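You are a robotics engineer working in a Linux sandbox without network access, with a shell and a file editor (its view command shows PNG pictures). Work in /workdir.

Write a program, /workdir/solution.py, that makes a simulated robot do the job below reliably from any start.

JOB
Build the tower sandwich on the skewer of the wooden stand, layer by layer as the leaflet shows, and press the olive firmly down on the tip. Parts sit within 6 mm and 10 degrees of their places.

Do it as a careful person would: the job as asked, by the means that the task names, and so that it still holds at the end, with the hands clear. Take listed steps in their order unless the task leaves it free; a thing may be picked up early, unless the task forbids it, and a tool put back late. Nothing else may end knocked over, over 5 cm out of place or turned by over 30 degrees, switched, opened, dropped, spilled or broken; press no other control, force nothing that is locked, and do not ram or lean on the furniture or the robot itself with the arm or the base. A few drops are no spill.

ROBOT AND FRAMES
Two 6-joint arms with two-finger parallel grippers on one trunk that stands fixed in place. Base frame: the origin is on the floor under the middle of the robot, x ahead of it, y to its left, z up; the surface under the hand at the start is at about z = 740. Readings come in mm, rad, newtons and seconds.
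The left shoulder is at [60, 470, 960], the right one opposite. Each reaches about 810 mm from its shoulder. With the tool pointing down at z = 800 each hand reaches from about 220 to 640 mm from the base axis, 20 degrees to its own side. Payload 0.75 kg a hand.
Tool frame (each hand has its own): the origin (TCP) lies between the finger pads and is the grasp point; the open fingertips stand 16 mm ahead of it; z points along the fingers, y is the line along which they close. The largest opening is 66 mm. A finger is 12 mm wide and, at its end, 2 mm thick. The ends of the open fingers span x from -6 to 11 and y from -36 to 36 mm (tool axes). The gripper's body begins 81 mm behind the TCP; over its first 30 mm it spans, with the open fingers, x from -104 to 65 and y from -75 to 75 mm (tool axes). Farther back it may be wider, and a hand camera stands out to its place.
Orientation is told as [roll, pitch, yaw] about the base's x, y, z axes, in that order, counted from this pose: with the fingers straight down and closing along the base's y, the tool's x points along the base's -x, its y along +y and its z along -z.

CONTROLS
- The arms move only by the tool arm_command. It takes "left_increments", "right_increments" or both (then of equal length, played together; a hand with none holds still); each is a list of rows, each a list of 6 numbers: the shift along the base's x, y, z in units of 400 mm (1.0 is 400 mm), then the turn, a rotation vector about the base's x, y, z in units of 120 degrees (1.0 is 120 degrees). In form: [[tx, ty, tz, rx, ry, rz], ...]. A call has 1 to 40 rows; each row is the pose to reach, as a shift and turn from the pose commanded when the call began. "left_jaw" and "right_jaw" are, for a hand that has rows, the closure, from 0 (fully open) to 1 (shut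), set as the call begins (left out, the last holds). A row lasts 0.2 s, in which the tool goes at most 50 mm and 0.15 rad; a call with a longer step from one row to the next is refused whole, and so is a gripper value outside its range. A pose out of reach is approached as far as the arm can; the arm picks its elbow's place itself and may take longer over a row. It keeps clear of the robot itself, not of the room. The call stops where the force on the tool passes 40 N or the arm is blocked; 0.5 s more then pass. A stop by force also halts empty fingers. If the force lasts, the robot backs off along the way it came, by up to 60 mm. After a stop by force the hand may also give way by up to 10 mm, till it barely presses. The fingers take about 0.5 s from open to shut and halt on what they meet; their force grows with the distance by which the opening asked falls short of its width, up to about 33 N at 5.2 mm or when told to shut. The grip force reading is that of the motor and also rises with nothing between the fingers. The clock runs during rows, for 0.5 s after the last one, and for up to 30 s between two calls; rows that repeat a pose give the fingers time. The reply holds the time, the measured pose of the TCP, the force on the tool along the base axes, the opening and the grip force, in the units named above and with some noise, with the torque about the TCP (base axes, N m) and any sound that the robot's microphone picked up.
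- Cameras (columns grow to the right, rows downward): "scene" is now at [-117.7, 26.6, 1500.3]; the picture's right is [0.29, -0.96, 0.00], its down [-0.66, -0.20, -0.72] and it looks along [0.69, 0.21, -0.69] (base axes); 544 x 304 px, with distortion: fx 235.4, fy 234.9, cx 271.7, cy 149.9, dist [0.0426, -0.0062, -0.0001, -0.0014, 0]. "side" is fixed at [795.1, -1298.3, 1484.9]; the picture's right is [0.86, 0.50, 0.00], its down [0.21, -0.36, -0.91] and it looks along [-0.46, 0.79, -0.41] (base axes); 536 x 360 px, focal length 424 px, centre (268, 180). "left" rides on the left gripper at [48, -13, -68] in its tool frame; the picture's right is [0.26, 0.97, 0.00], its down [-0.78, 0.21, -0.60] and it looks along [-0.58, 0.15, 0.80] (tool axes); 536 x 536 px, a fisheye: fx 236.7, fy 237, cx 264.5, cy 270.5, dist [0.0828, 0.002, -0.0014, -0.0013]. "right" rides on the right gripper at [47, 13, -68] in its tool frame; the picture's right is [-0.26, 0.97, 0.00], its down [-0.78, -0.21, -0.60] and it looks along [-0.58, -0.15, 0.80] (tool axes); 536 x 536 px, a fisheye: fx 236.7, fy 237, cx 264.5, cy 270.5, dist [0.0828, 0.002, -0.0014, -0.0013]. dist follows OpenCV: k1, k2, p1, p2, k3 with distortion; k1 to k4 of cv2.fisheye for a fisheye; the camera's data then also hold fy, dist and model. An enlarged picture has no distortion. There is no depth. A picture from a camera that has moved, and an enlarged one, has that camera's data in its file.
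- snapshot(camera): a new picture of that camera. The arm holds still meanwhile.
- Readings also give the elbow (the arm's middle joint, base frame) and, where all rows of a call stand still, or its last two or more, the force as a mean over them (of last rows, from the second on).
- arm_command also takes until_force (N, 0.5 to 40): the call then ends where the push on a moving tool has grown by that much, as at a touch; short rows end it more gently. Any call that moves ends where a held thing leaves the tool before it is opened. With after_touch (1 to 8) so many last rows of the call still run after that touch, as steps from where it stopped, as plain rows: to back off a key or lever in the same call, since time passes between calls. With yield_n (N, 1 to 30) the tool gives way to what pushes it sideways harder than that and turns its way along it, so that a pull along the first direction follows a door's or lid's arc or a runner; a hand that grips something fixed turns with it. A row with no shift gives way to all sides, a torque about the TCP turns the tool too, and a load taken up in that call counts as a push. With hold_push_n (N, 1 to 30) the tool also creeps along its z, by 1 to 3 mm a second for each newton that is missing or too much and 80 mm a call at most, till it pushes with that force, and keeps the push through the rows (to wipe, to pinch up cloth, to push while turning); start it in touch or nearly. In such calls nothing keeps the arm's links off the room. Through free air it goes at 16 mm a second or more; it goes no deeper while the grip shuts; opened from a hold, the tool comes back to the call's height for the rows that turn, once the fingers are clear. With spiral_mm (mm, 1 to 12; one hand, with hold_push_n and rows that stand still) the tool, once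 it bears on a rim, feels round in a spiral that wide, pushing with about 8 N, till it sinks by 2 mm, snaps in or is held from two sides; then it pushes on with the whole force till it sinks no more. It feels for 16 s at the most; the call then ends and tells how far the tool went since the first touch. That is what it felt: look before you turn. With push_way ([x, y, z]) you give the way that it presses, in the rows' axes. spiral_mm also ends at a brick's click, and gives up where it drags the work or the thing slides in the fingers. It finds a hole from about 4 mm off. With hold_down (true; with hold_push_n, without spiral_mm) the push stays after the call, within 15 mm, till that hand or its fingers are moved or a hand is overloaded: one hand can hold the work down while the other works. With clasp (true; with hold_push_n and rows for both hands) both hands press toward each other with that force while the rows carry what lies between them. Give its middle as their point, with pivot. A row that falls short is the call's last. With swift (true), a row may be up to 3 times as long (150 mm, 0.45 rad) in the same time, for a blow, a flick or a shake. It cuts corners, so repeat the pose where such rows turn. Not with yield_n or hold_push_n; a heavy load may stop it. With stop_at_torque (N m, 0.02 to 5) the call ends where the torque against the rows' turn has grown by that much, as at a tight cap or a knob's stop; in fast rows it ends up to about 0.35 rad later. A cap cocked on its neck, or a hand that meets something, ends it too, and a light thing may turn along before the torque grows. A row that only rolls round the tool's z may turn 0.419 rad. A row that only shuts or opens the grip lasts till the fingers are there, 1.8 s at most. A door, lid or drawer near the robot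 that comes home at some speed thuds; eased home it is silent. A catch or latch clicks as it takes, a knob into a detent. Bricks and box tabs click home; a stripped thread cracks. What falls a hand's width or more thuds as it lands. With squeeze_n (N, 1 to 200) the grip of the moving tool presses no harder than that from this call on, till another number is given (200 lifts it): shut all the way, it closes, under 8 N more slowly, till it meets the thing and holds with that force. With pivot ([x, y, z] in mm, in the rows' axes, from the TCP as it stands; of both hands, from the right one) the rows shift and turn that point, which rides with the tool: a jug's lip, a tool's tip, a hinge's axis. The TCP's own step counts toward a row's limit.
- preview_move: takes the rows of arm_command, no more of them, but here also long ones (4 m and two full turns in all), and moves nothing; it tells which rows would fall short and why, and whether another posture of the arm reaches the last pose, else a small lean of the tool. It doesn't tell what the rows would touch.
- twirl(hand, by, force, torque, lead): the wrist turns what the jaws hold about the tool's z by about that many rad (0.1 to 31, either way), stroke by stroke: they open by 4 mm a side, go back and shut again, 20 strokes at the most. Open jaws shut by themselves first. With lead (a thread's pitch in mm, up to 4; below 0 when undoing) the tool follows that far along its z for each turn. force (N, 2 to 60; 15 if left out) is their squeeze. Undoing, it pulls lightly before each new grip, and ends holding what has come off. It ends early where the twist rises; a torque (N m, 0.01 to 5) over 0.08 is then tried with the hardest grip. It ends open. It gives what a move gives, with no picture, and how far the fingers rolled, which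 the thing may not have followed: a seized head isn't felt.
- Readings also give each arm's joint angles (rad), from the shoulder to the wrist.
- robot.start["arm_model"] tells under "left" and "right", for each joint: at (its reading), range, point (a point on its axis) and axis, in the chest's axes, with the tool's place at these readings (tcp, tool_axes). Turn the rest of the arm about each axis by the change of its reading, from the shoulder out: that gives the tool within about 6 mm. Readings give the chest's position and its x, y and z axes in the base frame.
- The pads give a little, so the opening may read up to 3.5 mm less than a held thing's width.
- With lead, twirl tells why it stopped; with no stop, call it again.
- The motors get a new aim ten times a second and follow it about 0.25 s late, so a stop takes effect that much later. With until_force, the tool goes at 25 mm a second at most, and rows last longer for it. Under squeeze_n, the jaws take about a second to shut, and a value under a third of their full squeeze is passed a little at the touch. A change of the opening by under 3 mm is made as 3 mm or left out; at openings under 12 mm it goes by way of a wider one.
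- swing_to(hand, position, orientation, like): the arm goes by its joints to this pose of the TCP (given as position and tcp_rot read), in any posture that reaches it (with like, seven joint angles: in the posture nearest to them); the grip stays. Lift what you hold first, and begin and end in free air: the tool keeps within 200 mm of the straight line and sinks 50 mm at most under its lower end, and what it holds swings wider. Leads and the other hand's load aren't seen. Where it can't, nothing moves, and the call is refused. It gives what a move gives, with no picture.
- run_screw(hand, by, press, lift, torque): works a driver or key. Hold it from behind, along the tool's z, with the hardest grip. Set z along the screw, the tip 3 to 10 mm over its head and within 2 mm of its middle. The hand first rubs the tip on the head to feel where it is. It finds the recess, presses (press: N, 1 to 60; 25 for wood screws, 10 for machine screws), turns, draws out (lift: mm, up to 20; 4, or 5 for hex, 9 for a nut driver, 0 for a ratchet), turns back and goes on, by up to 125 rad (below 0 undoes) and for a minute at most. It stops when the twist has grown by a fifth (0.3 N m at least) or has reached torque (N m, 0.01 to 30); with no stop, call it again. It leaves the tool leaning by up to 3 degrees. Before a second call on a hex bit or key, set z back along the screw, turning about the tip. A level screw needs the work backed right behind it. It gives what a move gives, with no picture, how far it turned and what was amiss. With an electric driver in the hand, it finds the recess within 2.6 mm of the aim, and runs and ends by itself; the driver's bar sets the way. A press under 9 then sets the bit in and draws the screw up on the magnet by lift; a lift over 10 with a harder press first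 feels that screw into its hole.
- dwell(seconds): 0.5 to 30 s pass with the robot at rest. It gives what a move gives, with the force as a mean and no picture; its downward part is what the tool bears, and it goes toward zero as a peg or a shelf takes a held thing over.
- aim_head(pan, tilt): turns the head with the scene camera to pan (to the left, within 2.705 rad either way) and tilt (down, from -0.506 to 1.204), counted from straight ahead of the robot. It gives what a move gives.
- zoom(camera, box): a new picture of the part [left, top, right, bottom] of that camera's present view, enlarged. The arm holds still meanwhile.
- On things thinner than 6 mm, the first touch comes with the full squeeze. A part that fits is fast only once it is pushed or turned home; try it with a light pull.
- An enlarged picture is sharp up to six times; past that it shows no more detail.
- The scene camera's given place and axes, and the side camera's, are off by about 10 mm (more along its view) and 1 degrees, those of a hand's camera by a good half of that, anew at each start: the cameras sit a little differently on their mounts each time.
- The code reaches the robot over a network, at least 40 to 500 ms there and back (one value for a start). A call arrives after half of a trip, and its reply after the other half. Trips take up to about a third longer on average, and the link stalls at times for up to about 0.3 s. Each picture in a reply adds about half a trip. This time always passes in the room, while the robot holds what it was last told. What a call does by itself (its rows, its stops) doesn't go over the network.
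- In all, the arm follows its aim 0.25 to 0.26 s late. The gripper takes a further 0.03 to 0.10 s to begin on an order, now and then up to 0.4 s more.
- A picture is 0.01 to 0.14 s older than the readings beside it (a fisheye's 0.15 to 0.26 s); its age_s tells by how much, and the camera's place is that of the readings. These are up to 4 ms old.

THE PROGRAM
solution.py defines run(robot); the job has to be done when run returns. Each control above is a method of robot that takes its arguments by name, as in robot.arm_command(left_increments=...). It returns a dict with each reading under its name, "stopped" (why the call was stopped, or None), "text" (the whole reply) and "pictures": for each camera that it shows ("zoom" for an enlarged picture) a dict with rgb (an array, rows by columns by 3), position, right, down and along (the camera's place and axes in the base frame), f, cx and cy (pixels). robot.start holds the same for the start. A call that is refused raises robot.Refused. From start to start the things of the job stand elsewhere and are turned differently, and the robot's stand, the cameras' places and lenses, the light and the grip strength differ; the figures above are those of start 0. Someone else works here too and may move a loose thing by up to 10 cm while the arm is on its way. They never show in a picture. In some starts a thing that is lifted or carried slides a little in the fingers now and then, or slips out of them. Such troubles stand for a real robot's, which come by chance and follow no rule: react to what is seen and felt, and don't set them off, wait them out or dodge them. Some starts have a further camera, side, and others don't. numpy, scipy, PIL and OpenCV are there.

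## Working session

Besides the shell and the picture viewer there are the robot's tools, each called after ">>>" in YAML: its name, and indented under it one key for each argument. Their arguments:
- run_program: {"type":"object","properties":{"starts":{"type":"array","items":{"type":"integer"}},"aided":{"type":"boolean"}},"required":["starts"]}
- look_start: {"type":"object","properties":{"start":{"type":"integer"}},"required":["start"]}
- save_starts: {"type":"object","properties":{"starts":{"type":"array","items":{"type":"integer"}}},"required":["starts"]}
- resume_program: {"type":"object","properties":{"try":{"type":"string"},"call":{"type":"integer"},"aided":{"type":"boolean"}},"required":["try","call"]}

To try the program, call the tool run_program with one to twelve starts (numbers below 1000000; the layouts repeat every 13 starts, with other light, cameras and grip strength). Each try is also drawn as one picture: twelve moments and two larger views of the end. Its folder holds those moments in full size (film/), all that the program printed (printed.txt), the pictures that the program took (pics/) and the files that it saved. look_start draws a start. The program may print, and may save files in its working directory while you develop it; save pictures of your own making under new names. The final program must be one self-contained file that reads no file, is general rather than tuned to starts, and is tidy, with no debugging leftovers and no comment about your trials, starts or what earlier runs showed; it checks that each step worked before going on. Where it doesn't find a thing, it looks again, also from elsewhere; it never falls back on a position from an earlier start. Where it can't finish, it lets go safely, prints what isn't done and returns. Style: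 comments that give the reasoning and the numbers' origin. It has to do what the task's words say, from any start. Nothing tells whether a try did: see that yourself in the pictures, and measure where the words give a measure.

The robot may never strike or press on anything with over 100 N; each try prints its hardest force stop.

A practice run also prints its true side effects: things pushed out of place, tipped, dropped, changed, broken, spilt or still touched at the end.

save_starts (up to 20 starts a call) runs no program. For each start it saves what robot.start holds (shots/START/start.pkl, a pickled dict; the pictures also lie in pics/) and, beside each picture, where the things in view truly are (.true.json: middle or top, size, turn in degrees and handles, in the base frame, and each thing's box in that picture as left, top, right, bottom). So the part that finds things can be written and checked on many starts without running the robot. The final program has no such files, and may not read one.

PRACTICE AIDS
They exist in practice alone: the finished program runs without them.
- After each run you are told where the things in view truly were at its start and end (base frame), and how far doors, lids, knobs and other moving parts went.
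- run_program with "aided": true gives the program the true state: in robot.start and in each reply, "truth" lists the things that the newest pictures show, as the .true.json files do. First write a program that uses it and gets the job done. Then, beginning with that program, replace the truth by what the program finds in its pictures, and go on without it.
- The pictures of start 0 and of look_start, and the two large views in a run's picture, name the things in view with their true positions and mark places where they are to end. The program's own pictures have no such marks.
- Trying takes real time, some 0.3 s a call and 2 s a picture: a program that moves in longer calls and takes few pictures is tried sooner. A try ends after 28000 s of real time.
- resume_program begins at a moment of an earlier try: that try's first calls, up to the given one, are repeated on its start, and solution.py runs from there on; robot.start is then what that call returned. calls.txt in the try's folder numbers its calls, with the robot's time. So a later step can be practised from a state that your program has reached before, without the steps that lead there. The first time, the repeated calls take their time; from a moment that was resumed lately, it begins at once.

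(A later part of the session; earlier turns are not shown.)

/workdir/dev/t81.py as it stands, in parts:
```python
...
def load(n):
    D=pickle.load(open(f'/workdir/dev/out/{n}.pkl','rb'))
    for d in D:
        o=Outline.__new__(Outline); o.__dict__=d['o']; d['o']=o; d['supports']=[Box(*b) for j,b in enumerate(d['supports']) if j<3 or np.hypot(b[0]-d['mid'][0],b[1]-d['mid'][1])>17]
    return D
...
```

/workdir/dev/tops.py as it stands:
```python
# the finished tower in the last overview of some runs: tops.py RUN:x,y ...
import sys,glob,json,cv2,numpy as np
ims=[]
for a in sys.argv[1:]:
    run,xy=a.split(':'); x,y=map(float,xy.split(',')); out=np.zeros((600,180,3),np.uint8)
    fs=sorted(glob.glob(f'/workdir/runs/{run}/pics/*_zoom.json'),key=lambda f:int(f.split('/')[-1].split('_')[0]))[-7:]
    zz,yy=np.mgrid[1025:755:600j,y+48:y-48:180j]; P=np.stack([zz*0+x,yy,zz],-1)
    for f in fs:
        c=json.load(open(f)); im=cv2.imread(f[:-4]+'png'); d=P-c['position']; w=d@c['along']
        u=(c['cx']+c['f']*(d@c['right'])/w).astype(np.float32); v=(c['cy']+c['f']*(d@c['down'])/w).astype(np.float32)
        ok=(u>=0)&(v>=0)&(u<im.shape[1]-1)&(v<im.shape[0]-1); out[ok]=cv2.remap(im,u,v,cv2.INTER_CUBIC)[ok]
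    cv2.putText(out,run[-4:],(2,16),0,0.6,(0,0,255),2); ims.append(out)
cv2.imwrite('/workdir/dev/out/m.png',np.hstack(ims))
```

>>> run_program:
  starts: [2008,2009,2010,2011,2012,2013,2014]

```text
start 2008: the program ran to its end; ended at 1356 s after 803 calls; force stops 0; side effects: none; picture: runs/059_start2008/film.png
truly, at the start (base frame, mm): wooden skewer stand middle [450.0, -2.0, 874.0], turned -115.0 degrees; large toast square middle [600.0, 293.0, 758.0], turned -89.0 degrees; chicken patty middle [608.0, 86.0, 758.0], turned -121.0 degrees; cheddar square middle [438.0, -141.0, 756.0], turned -174.0 degrees; tomato round middle [372.0, -368.0, 756.0], turned 56.0 degrees; large toast square middle [625.0, 472.0, 758.0], turned -50.0 degrees; omelette square middle [506.0, 197.0, 757.0], turned -90.0 degrees; sausage round middle [511.0, -356.0, 757.0], turned -128.0 degrees; tomato round middle [628.0, -223.0, 756.0], turned 165.0 degrees; medium toast square middle [505.0, 292.0, 758.0], turned -89.0 degrees; cheddar square middle [748.0, -283.0, 744.0], turned 32.0 degrees; sausage round middle [465.0, -275.0, 757.0], turned 64.0 degrees; cucumber round middle [655.0, -339.0, 756.0], turned 10.0 degrees; medium toast square middle [426.0, 390.0, 758.0], turned -109.0 degrees; cucumber round middle [381.0, -265.0, 756.0], turned 86.0 degrees; small toast square middle [405.0, 236.0, 758.0], turned 133.0 degrees
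truly, at the end (base frame, mm): wooden skewer stand middle [450.0, -2.0, 874.0], turned -115.0 degrees; large toast square middle [450.0, -2.0, 821.0], turned -25.0 degrees; chicken patty middle [451.0, -3.0, 791.0], turned -129.0 degrees; cheddar square middle [450.0, -3.0, 802.0], turned -114.0 degrees; tomato round middle [451.0, -2.0, 811.0], turned -99.0 degrees; large toast square middle [451.0, -2.0, 778.0], turned -115.0 degrees; omelette square middle [450.0, -3.0, 833.0], turned -24.0 degrees; sausage round middle [451.0, 0.0, 883.0], turned -108.0 degrees; tomato round middle [450.0, -3.0, 853.0], turned -161.0 degrees; medium toast square middle [450.0, -2.0, 904.0], turned -24.0 degrees; cheddar square middle [451.0, 0.0, 874.0], turned 65.0 degrees; sausage round middle [451.0, -3.0, 843.0], turned 113.0 degrees; cucumber round middle [451.0, -2.0, 914.0], turned 35.0 degrees; medium toast square middle [451.0, -1.0, 863.0], turned -25.0 degrees; cucumber round middle [452.0, -2.0, 893.0], turned 95.0 degrees; small toast square middle [451.0, -2.0, 925.0], turned -114.0 degrees
All layers are on the skewer, and the olive has snapped home.

start 2009: the program ran to its end; ended at 1288 s after 802 calls; force stops 0; side effects: none; picture: runs/059_start2009/film.png
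truly, at the start (base frame, mm): wooden skewer stand middle [450.0, 90.0, 874.0], turned -90.0 degrees; large toast square middle [560.0, 340.0, 758.0], turned -90.0 degrees; chicken patty middle [586.0, 137.0, 758.0], turned -80.0 degrees; cheddar square middle [309.0, 65.0, 756.0], turned -17.0 degrees; tomato round middle [627.0, -315.0, 754.0], turned 72.0 degrees; large toast square middle [549.0, 493.0, 758.0], turned -87.0 degrees; omelette square middle [400.0, 233.0, 757.0], turned -42.0 degrees; sausage round middle [370.0, -195.0, 757.0], turned 26.0 degrees; tomato round middle [556.0, -184.0, 756.0], turned -137.0 degrees; medium toast square middle [301.0, 431.0, 758.0], turned 35.0 degrees; cheddar square middle [644.0, -204.0, 751.0], turned -75.0 degrees; sausage round middle [557.0, -315.0, 757.0], turned -13.0 degrees; cucumber round middle [436.0, -163.0, 756.0], turned -68.0 degrees; medium toast square middle [460.0, 399.0, 758.0], turned -54.0 degrees; cucumber round middle [331.0, -310.0, 756.0], turned -65.0 degrees; small toast square middle [301.0, 348.0, 758.0], turned -4.0 degrees
truly, at the end (base frame, mm): wooden skewer stand middle [450.0, 90.0, 874.0], turned -90.0 degrees; large toast square middle [448.0, 90.0, 821.0], turned -89.0 degrees; chicken patty middle [450.0, 90.0, 791.0], turned -133.0 degrees; cheddar square middle [449.0, 91.0, 802.0], turned 1.0 degrees; tomato round middle [449.0, 89.0, 853.0], turned 112.0 degrees; large toast square middle [449.0, 88.0, 778.0], turned -88.0 degrees; omelette square middle [448.0, 89.0, 833.0], turned 2.0 degrees; sausage round middle [450.0, 90.0, 883.0], turned 6.0 degrees; tomato round middle [448.0, 90.0, 811.0], turned -137.0 degrees; medium toast square middle [449.0,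 90.0, 863.0], turned 92.0 degrees; cheddar square middle [448.0, 90.0, 874.0], turned -179.0 degrees; sausage round middle [450.0, 90.0, 843.0], turned 89.0 degrees; cucumber round middle [450.0, 91.0, 914.0], turned -5.0 degrees; medium toast square middle [448.0, 90.0, 904.0], turned -179.0 degrees; cucumber round middle [450.0, 90.0, 893.0], turned -152.0 degrees; small toast square middle [450.0, 90.0, 953.0], turned 91.0 degrees
Layer 10: the cheddar sits awry in the fingers.
All layers are on the skewer, and the olive has snapped home.

start 2010: the program ran to its end; ended at 1347 s after 764 calls; force stops 0; side effects: none; picture: runs/059_start2010/film.png
truly, at the start (base frame, mm): wooden skewer stand middle [442.0, 95.0, 874.0], turned 166.0 degrees; large toast square middle [601.0, 332.0, 758.0], turned -90.0 degrees; chicken patty middle [620.0, 197.0, 758.0], turned -179.0 degrees; cheddar square middle [465.0, -167.0, 756.0], turned 30.0 degrees; tomato round middle [651.0, -316.0, 756.0], turned 68.0 degrees; large toast square middle [531.0, 503.0, 758.0], turned -43.0 degrees; omelette square middle [506.0, 238.0, 757.0], turned -91.0 degrees; sausage round middle [505.0, -296.0, 757.0], turned 1.0 degrees; tomato round middle [636.0, -170.0, 756.0], turned -11.0 degrees; medium toast square middle [345.0, 360.0, 758.0], turned 78.0 degrees; cheddar square middle [606.0, 84.0, 756.0], turned 64.0 degrees; sausage round middle [562.0, -189.0, 757.0], turned -75.0 degrees; cucumber round middle [431.0, -257.0, 756.0], turned 0.0 degrees; medium toast square middle [432.0, 519.0, 758.0], turned -93.0 degrees; cucumber round middle [380.0, -318.0, 756.0], turned -138.0 degrees; small toast square middle [345.0, 479.0, 758.0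], turned -87.0 degrees
truly, at the end (base frame, mm): wooden skewer stand middle [441.0, 96.0, 874.0], turned 166.0 degrees; large toast square middle [440.0, 95.0, 821.0], turned -103.0 degrees; chicken patty middle [440.0, 95.0, 791.0], turned -125.0 degrees; cheddar square middle [441.0, 97.0, 802.0], turned 165.0 degrees; tomato round middle [441.0, 97.0, 811.0], turned 96.0 degrees; large toast square middle [440.0, 96.0, 778.0], turned -103.0 degrees; omelette square middle [440.0, 95.0, 833.0], turned -103.0 degrees; sausage round middle [440.0, 94.0, 843.0], turned -18.0 degrees; tomato round middle [440.0, 96.0, 853.0], turned 56.0 degrees; medium toast square middle [440.0, 96.0, 863.0], turned -14.0 degrees; cheddar square middle [440.0, 95.0, 874.0], turned -13.0 degrees; sausage round middle [441.0, 96.0, 883.0], turned 22.0 degrees; cucumber round middle [442.0, 97.0, 893.0], turned -26.0 degrees; medium toast square middle [440.0, 96.0, 904.0], turned -104.0 degrees; cucumber round middle [440.0, 95.0, 914.0], turned -167.0 degrees; small toast square middle [441.0, 97.0, 925.0], turned -103.0 degrees
All layers are on the skewer, and the olive has snapped home.

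start 2011: the program ran to its end; ended at 1607 s after 971 calls; force stops 0; side effects: none; picture: runs/059_start2011/film.png
truly, at the start (base frame, mm): wooden skewer stand middle [500.0, 140.0, 874.0], turned -90.0 degrees; large toast square middle [642.0, 382.0, 758.0], turned 165.0 degrees; chicken patty middle [610.0, 295.0, 758.0], turned -84.0 degrees; cheddar square middle [469.0, -292.0, 756.0], turned 165.0 degrees; tomato round middle [626.0, -144.0, 756.0], turned 5.0 degrees; large toast square middle [633.0, 516.0, 758.0], turned -121.0 degrees; omelette square middle [515.0, 295.0, 757.0], turned -91.0 degrees; sausage round middle [682.0, -266.0, 752.0], turned 20.0 degrees; tomato round middle [598.0, -269.0, 756.0], turned 79.0 degrees; medium toast square middle [473.0, 386.0, 758.0], turned -117.0 degrees; cheddar square middle [623.0, 130.0, 756.0], turned -63.0 degrees; sausage round middle [515.0, -110.0, 757.0], turned -86.0 degrees; cucumber round middle [509.0, -194.0, 756.0], turned 128.0 degrees; medium toast square middle [523.0, 536.0, 758.0], turned 60.0 degrees; cucumber round middle [418.0, -138.0, 756.0], turned -82.0 degrees; small toast square middle [403.0, 280.0, 758.0], turned -84.0 degrees
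truly, at the end (base frame, mm): wooden skewer stand middle [500.0, 140.0, 874.0], turned -90.0 degrees; large toast square middle [500.0, 141.0, 821.0], turned 91.0 degrees; chicken patty middle [499.0, 141.0, 791.0], turned -100.0 degrees; cheddar square middle [498.0, 140.0, 874.0], turned -90.0 degrees; tomato round middle [499.0, 140.0, 853.0], turned 88.0 degrees; large toast square middle [499.0, 141.0, 778.0], turned -179.0 degrees; omelette square middle [501.0, 140.0, 833.0], turned 0.0 degrees; sausage round middle [500.0, 141.0, 883.0], turned 106.0 degrees; tomato round middle [499.0, 141.0, 811.0], turned -170.0 degrees; medium toast square middle [499.0, 141.0, 904.0], turned 1.0 degrees; cheddar square middle [500.0, 141.0, 802.0], turned 1.0 degrees; sausage round middle [501.0, 140.0, 843.0], turned 19.0 degrees; cucumber round middle [500.0, 141.0, 914.0], turned -117.0 degrees; medium toast square middle [500.0, 139.0, 863.0], turned 91.0 degrees; cucumber round middle [499.0, 140.0, 893.0], turned -15.0 degrees; small toast square middle [501.0, 140.0, 925.0], turned 91.0 degrees
All layers are on the skewer, and the olive has snapped home.

start 2012: the program ran to its end; ended at 1597 s after 892 calls; force stops 0; side effects: none; picture: runs/059_start2012/film.png
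truly, at the start (base frame, mm): wooden skewer stand middle [450.0, 190.0, 874.0], turned -90.0 degrees; large toast square middle [581.0, 437.0, 758.0], turned -18.0 degrees; chicken patty middle [544.0, 316.0, 758.0], turned 111.0 degrees; cheddar square middle [440.0, -224.0, 756.0], turned -8.0 degrees; tomato round middle [630.0, -88.0, 753.0], turned -75.0 degrees; large toast square middle [536.0, 575.0, 758.0], turned 160.0 degrees; omelette square middle [423.0, 328.0, 757.0], turned 85.0 degrees; sausage round middle [635.0, -171.0, 752.0], turned -97.0 degrees; tomato round middle [537.0, -111.0, 756.0], turned -111.0 degrees; medium toast square middle [301.0, 583.0, 758.0], turned -31.0 degrees; cheddar square middle [586.0, 16.0, 756.0], turned -169.0 degrees; sausage round middle [465.0, -60.0, 757.0], turned -86.0 degrees; cucumber round middle [321.0, -201.0, 756.0], turned 136.0 degrees; medium toast square middle [448.0, 574.0, 758.0], turned -10.0 degrees; cucumber round middle [438.0, -116.0, 756.0], turned -3.0 degrees; small toast square middle [294.0, 499.0, 756.0], turned -48.0 degrees
truly, at the end (base frame, mm): wooden skewer stand middle [450.0, 190.0, 874.0], turned -90.0 degrees; large toast square middle [450.0, 191.0, 821.0], turned -180.0 degrees; chicken patty middle [451.0, 190.0, 791.0], turned 161.0 degrees; cheddar square middle [449.0, 191.0, 802.0], turned -90.0 degrees; tomato round middle [450.0, 191.0, 853.0], turned -166.0 degrees; large toast square middle [450.0, 192.0, 778.0], turned 90.0 degrees; omelette square middle [449.0, 191.0, 833.0], turned 0.0 degrees; sausage round middle [450.0, 191.0, 883.0], turned -107.0 degrees; tomato round middle [450.0, 190.0, 811.0], turned 129.0 degrees; medium toast square middle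 [450.0, 191.0, 863.0], turned 0.0 degrees; cheddar square middle [449.0, 190.0, 874.0], turned 90.0 degrees; sausage round middle [451.0, 192.0, 843.0], turned -55.0 degrees; cucumber round middle [450.0, 191.0, 914.0], turned -148.0 degrees; medium toast square middle [450.0, 190.0, 904.0], turned 0.0 degrees; cucumber round middle [450.0, 190.0, 893.0], turned 44.0 degrees; small toast square middle [448.0, 190.0, 953.0], turned 0.0 degrees
All layers are on the skewer, and the olive has snapped home.

start 2013: the program ran to its end; ended at 1516 s after 855 calls; force stops 0; side effects: none; picture: runs/059_start2013/film.png
truly, at the start (base frame, mm): wooden skewer stand middle [404.0, 54.0, 874.0], turned 2.0 degrees; large toast square middle [560.0, 340.0, 758.0], turned -90.0 degrees; chicken patty middle [567.0, 202.0, 758.0], turned 5.0 degrees; cheddar square middle [292.0, -96.0, 753.0], turned -99.0 degrees; tomato round middle [599.0, -317.0, 756.0], turned 106.0 degrees; large toast square middle [582.0, 459.0, 758.0], turned 52.0 degrees; omelette square middle [465.0, 245.0, 757.0], turned -91.0 degrees; sausage round middle [488.0, -230.0, 757.0], turned 149.0 degrees; tomato round middle [408.0, -297.0, 756.0], turned 92.0 degrees; medium toast square middle [381.0, 317.0, 758.0], turned 42.0 degrees; cheddar square middle [666.0, -209.0, 744.0], turned -169.0 degrees; sausage round middle [558.0, -195.0, 757.0], turned -81.0 degrees; cucumber round middle [339.0, -240.0, 756.0], turned 53.0 degrees; medium toast square middle [353.0, 509.0, 758.0], turned 5.0 degrees; cucumber round middle [375.0, -160.0, 756.0], turned -86.0 degrees; small toast square middle [313.0, 189.0, 758.0], turned -62.0 degrees
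truly, at the end (base frame, mm): wooden skewer stand middle [404.0, 54.0, 874.0], turned 2.0 degrees; large toast square middle [403.0, 55.0, 821.0], turned 3.0 degrees; chicken patty middle [404.0, 54.0, 791.0], turned -20.0 degrees; cheddar square middle [403.0, 55.0, 802.0], turned -178.0 degrees; tomato round middle [403.0, 54.0, 853.0], turned -146.0 degrees; large toast square middle [404.0, 53.0, 778.0], turned 3.0 degrees; omelette square middle [403.0, 55.0, 833.0], turned 4.0 degrees; sausage round middle [404.0, 55.0, 843.0], turned 102.0 degrees; tomato round middle [403.0, 55.0, 811.0], turned 29.0 degrees; medium toast square middle [403.0, 55.0, 904.0], turned 3.0 degrees; cheddar square middle [404.0, 55.0, 874.0], turned -88.0 degrees; sausage round middle [403.0, 55.0, 883.0], turned -69.0 degrees; cucumber round middle [404.0, 55.0, 893.0], turned -22.0 degrees; medium toast square middle [403.0, 55.0, 863.0], turned 93.0 degrees; cucumber round middle [403.0, 54.0, 914.0], turned -59.0 degrees; small toast square middle [404.0, 55.0, 953.0], turned 93.0 degrees
Layer 19: the olive hasn't snapped home.
All layers are on the skewer, and the olive has snapped home.

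start 2014: the program ran to its end; ended at 1233 s after 783 calls; force stops 0; side effects: none; picture: runs/059_start2014/film.png
truly, at the start (base frame, mm): wooden skewer stand middle [470.0, 19.0, 874.0], turned 9.0 degrees; large toast square middle [758.0, 320.0, 746.0], turned 49.0 degrees; chicken patty middle [640.0, 191.0, 758.0], turned 99.0 degrees; cheddar square middle [477.0, -126.0, 756.0], turned 103.0 degrees; tomato round middle [540.0, -359.0, 756.0], turned -136.0 degrees; large toast square middle [657.0, 431.0, 758.0], turned -119.0 degrees; omelette square middle [529.0, 178.0, 757.0], turned -58.0 degrees; sausage round middle [463.0, -362.0, 757.0], turned -148.0 degrees; tomato round middle [610.0, -210.0, 756.0], turned -91.0 degrees; medium toast square middle [446.0, 278.0, 758.0], turned -97.0 degrees; cheddar square middle [645.0, 70.0, 756.0], turned -180.0 degrees; sausage round middle [680.0, -300.0, 753.0], turned -53.0 degrees; cucumber round middle [534.0, -230.0, 756.0], turned 123.0 degrees; medium toast square middle [513.0, 469.0, 758.0], turned 114.0 degrees; cucumber round middle [399.0, -222.0, 756.0], turned 70.0 degrees; small toast square middle [369.0, 332.0, 758.0], turned 129.0 degrees
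truly, at the end (base frame, mm): wooden skewer stand middle [470.0, 19.0, 874.0], turned 9.0 degrees; large toast square middle [469.0, 18.0, 821.0], turned 8.0 degrees; chicken patty middle [468.0, 19.0, 791.0], turned 58.0 degrees; cheddar square middle [470.0, 18.0, 802.0], turned 99.0 degrees; tomato round middle [470.0, 21.0, 811.0], turned -79.0 degrees; large toast square middle [469.0, 19.0, 778.0], turned 98.0 degrees; omelette square middle [468.0, 18.0, 833.0], turned -172.0 degrees; sausage round middle [468.0, 19.0, 843.0], turned -98.0 degrees; tomato round middle [470.0, 18.0, 853.0], turned -50.0 degrees; medium toast square middle [470.0, 19.0, 863.0], turned -83.0 degrees; cheddar square middle [470.0, 19.0, 874.0], turned 98.0 degrees; sausage round middle [469.0, 19.0, 883.0], turned -38.0 degrees; cucumber round middle [470.0, 18.0, 914.0], turned 158.0 degrees; medium toast square middle [469.0, 18.0, 904.0], turned 97.0 degrees; cucumber round middle [469.0, 19.0, 893.0], turned 161.0 degrees; small toast square middle [470.0, 21.0, 953.0], turned -81.0 degrees
Layer 19: the olive isn't where it should be.
All layers are on the skewer, and the olive has snapped home.
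```

```bash
cd /workdir; python3 dev/tops.py 059_start2008:450,-2 059_start2009:450,90 059_start2010:441,96 059_start2011:500,140 059_start2012:450,190 059_start2013:404,54 059_start2014:470,19; cp dev/out/m.png dev/out/tops.png; python3 - <<'EOF'
import glob,cv2,numpy as np
def sheet(run,fs,name):
    ims=[]
    for f in fs:
        im=cv2.resize(cv2.imread(f),(210,210),interpolation=cv2.INTER_AREA); cv2.putText(im,f.split('/')[-1][:-4],(2,14),0,0.5,(0,0,255),1); ims.append(im)
    ims+=[ims[0]*0]*(-len(ims)%6); return np.vstack([np.hstack(ims[i:i+6]) for i in range(0,len(ims),6)])
import json
out=[]
for run,n in (('058_start2006',12),('059_start2013',12),('059_start2014',6)):
    fs=sorted(glob.glob(f'/workdir/runs/{run}/pics/*_zoom.png'),key=lambda f:int(f.split('/')[-1].split('_')[0]))
    fs=[f for f in fs if json.load(open(f[:-3]+'json'))['position'][2]<1400][-n:]
    out.append(sheet(run,fs,run))
cv2.imwrite('/workdir/dev/out/m.png',np.vstack(out))
EOF
```

```text
(no output)
```

View /workdir/dev/out/tops.png

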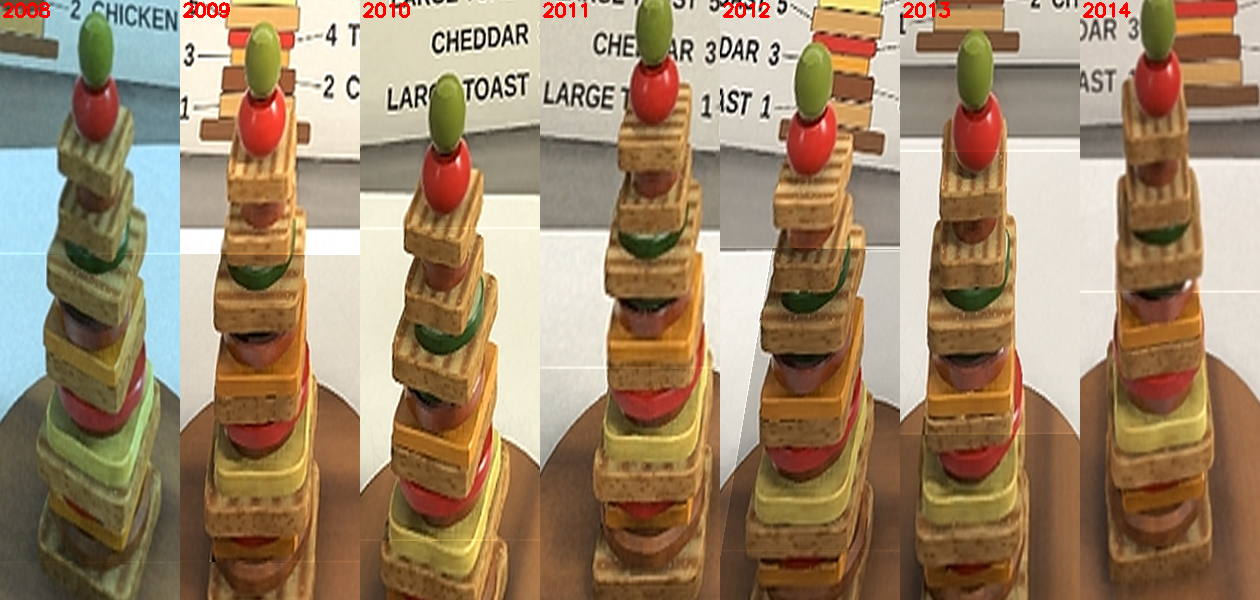

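View /workdir/dev/out/m.png

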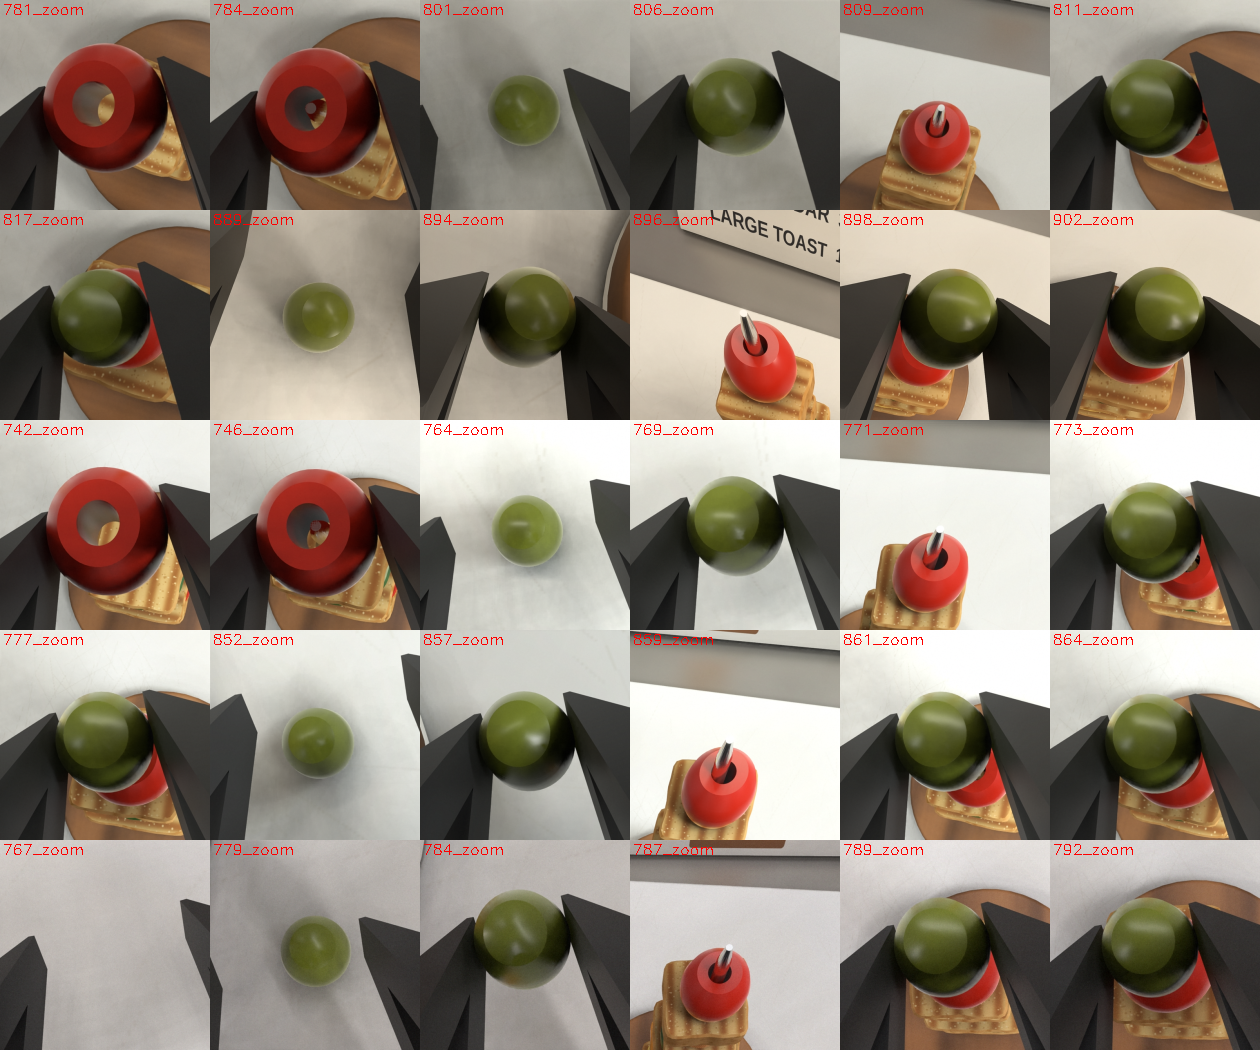

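```bash
cd /workdir && echo "runs with a snap: $(grep -l 'has snapped home' runs/0[345]*/printed.txt | wc -l)"; grep -l "hasn't snapped" runs/0[345]*/printed.txt | tr '\n' ' '; python3 - <<'EOF'
import glob,json,cv2,numpy as np
def top(run,x,y,k):
    sc=sorted(int(f.split('/')[-1].split('_')[0]) for f in glob.glob(f'/workdir/runs/{run}/pics/*_scene.json'))[k]
    out=np.zeros((260,200,3),np.uint8); zz,yy=np.mgrid[1045:945:260j,y+38:y-38:200j]; P=np.stack([zz*0+x,yy,zz],-1)
    for n in range(sc+1,sc+8):
        f=f'/workdir/runs/{run}/pics/{n:03d}_zoom.json'; c=json.load(open(f)); im=cv2.imread(f[:-4]+'png'); d=P-c['position']; w=d@c['along']
        u=(c['cx']+c['f']*(d@c['right'])/w).astype(np.float32); v=(c['cy']+c['f']*(d@c['down'])/w).astype(np.float32)
        ok=(u>=0)&(v>=0)&(u<im.shape[1]-1)&(v<im.shape[0]-1); out[ok]=cv2.remap(im,u,v,cv2.INTER_CUBIC)[ok]
    cv2.putText(out,'%s %d'%(run[-4:],sc),(2,16),0,0.5,(0,0,255),1); return out
cv2.imwrite('/workdir/dev/out/m.png',np.vstack([np.hstack([top(r,x,y,k) for k in range(-6,0)]) for r,x,y in (('058_start2006',438,41),('059_start2013',404,54))]))
EOF
```

```text
runs with a snap: 88
runs/030_start316/printed.txt runs/035_start316/printed.txt runs/040_start517/printed.txt runs/052_start1006/printed.txt runs/058_start2006/printed.txt runs/059_start2013/printed.txt 
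```

View /workdir/dev/out/m.png

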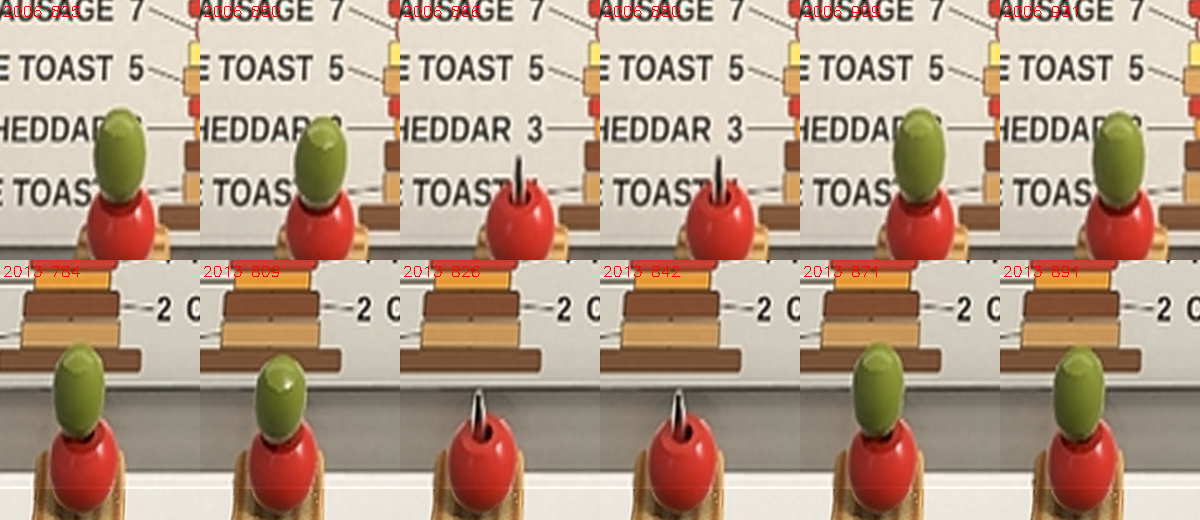

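```bash
cd /workdir && for r in runs/058_* runs/059_*; do cmp solution.py $r/solution.py || echo "differs $r"; done; echo compared; python3 - <<'EOF'
import glob,json,cv2,numpy as np
fs=sorted(glob.glob('/workdir/runs/059_start2009/pics/*_zoom.png'),key=lambda f:int(f.split('/')[-1].split('_')[0]))
fs=[f for f in fs if json.load(open(f[:-3]+'json'))['position'][2]<1400 and 425<int(f.split('/')[-1].split('_')[0])<530][:18]
ims=[]
for f in fs:
    im=cv2.resize(cv2.imread(f),(180,180),interpolation=cv2.INTER_AREA); cv2.putText(im,f.split('/')[-1][:3],(2,14),0,0.5,(0,0,255),1); ims.append(im)
ims+=[ims[0]*0]*(-len(ims)%6); cv2.imwrite('/workdir/dev/out/m.png',np.vstack([np.hstack(ims[i:i+6]) for i in range(0,len(ims),6)]))
EOF
```

```text
compared
```

View /workdir/dev/out/m.png

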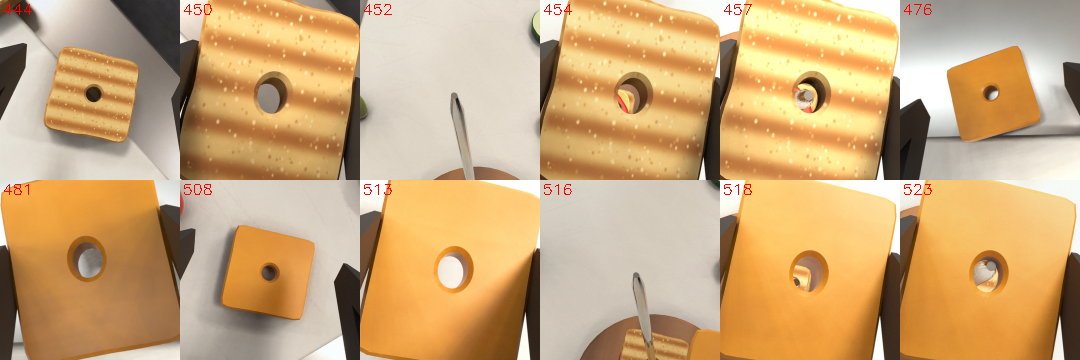

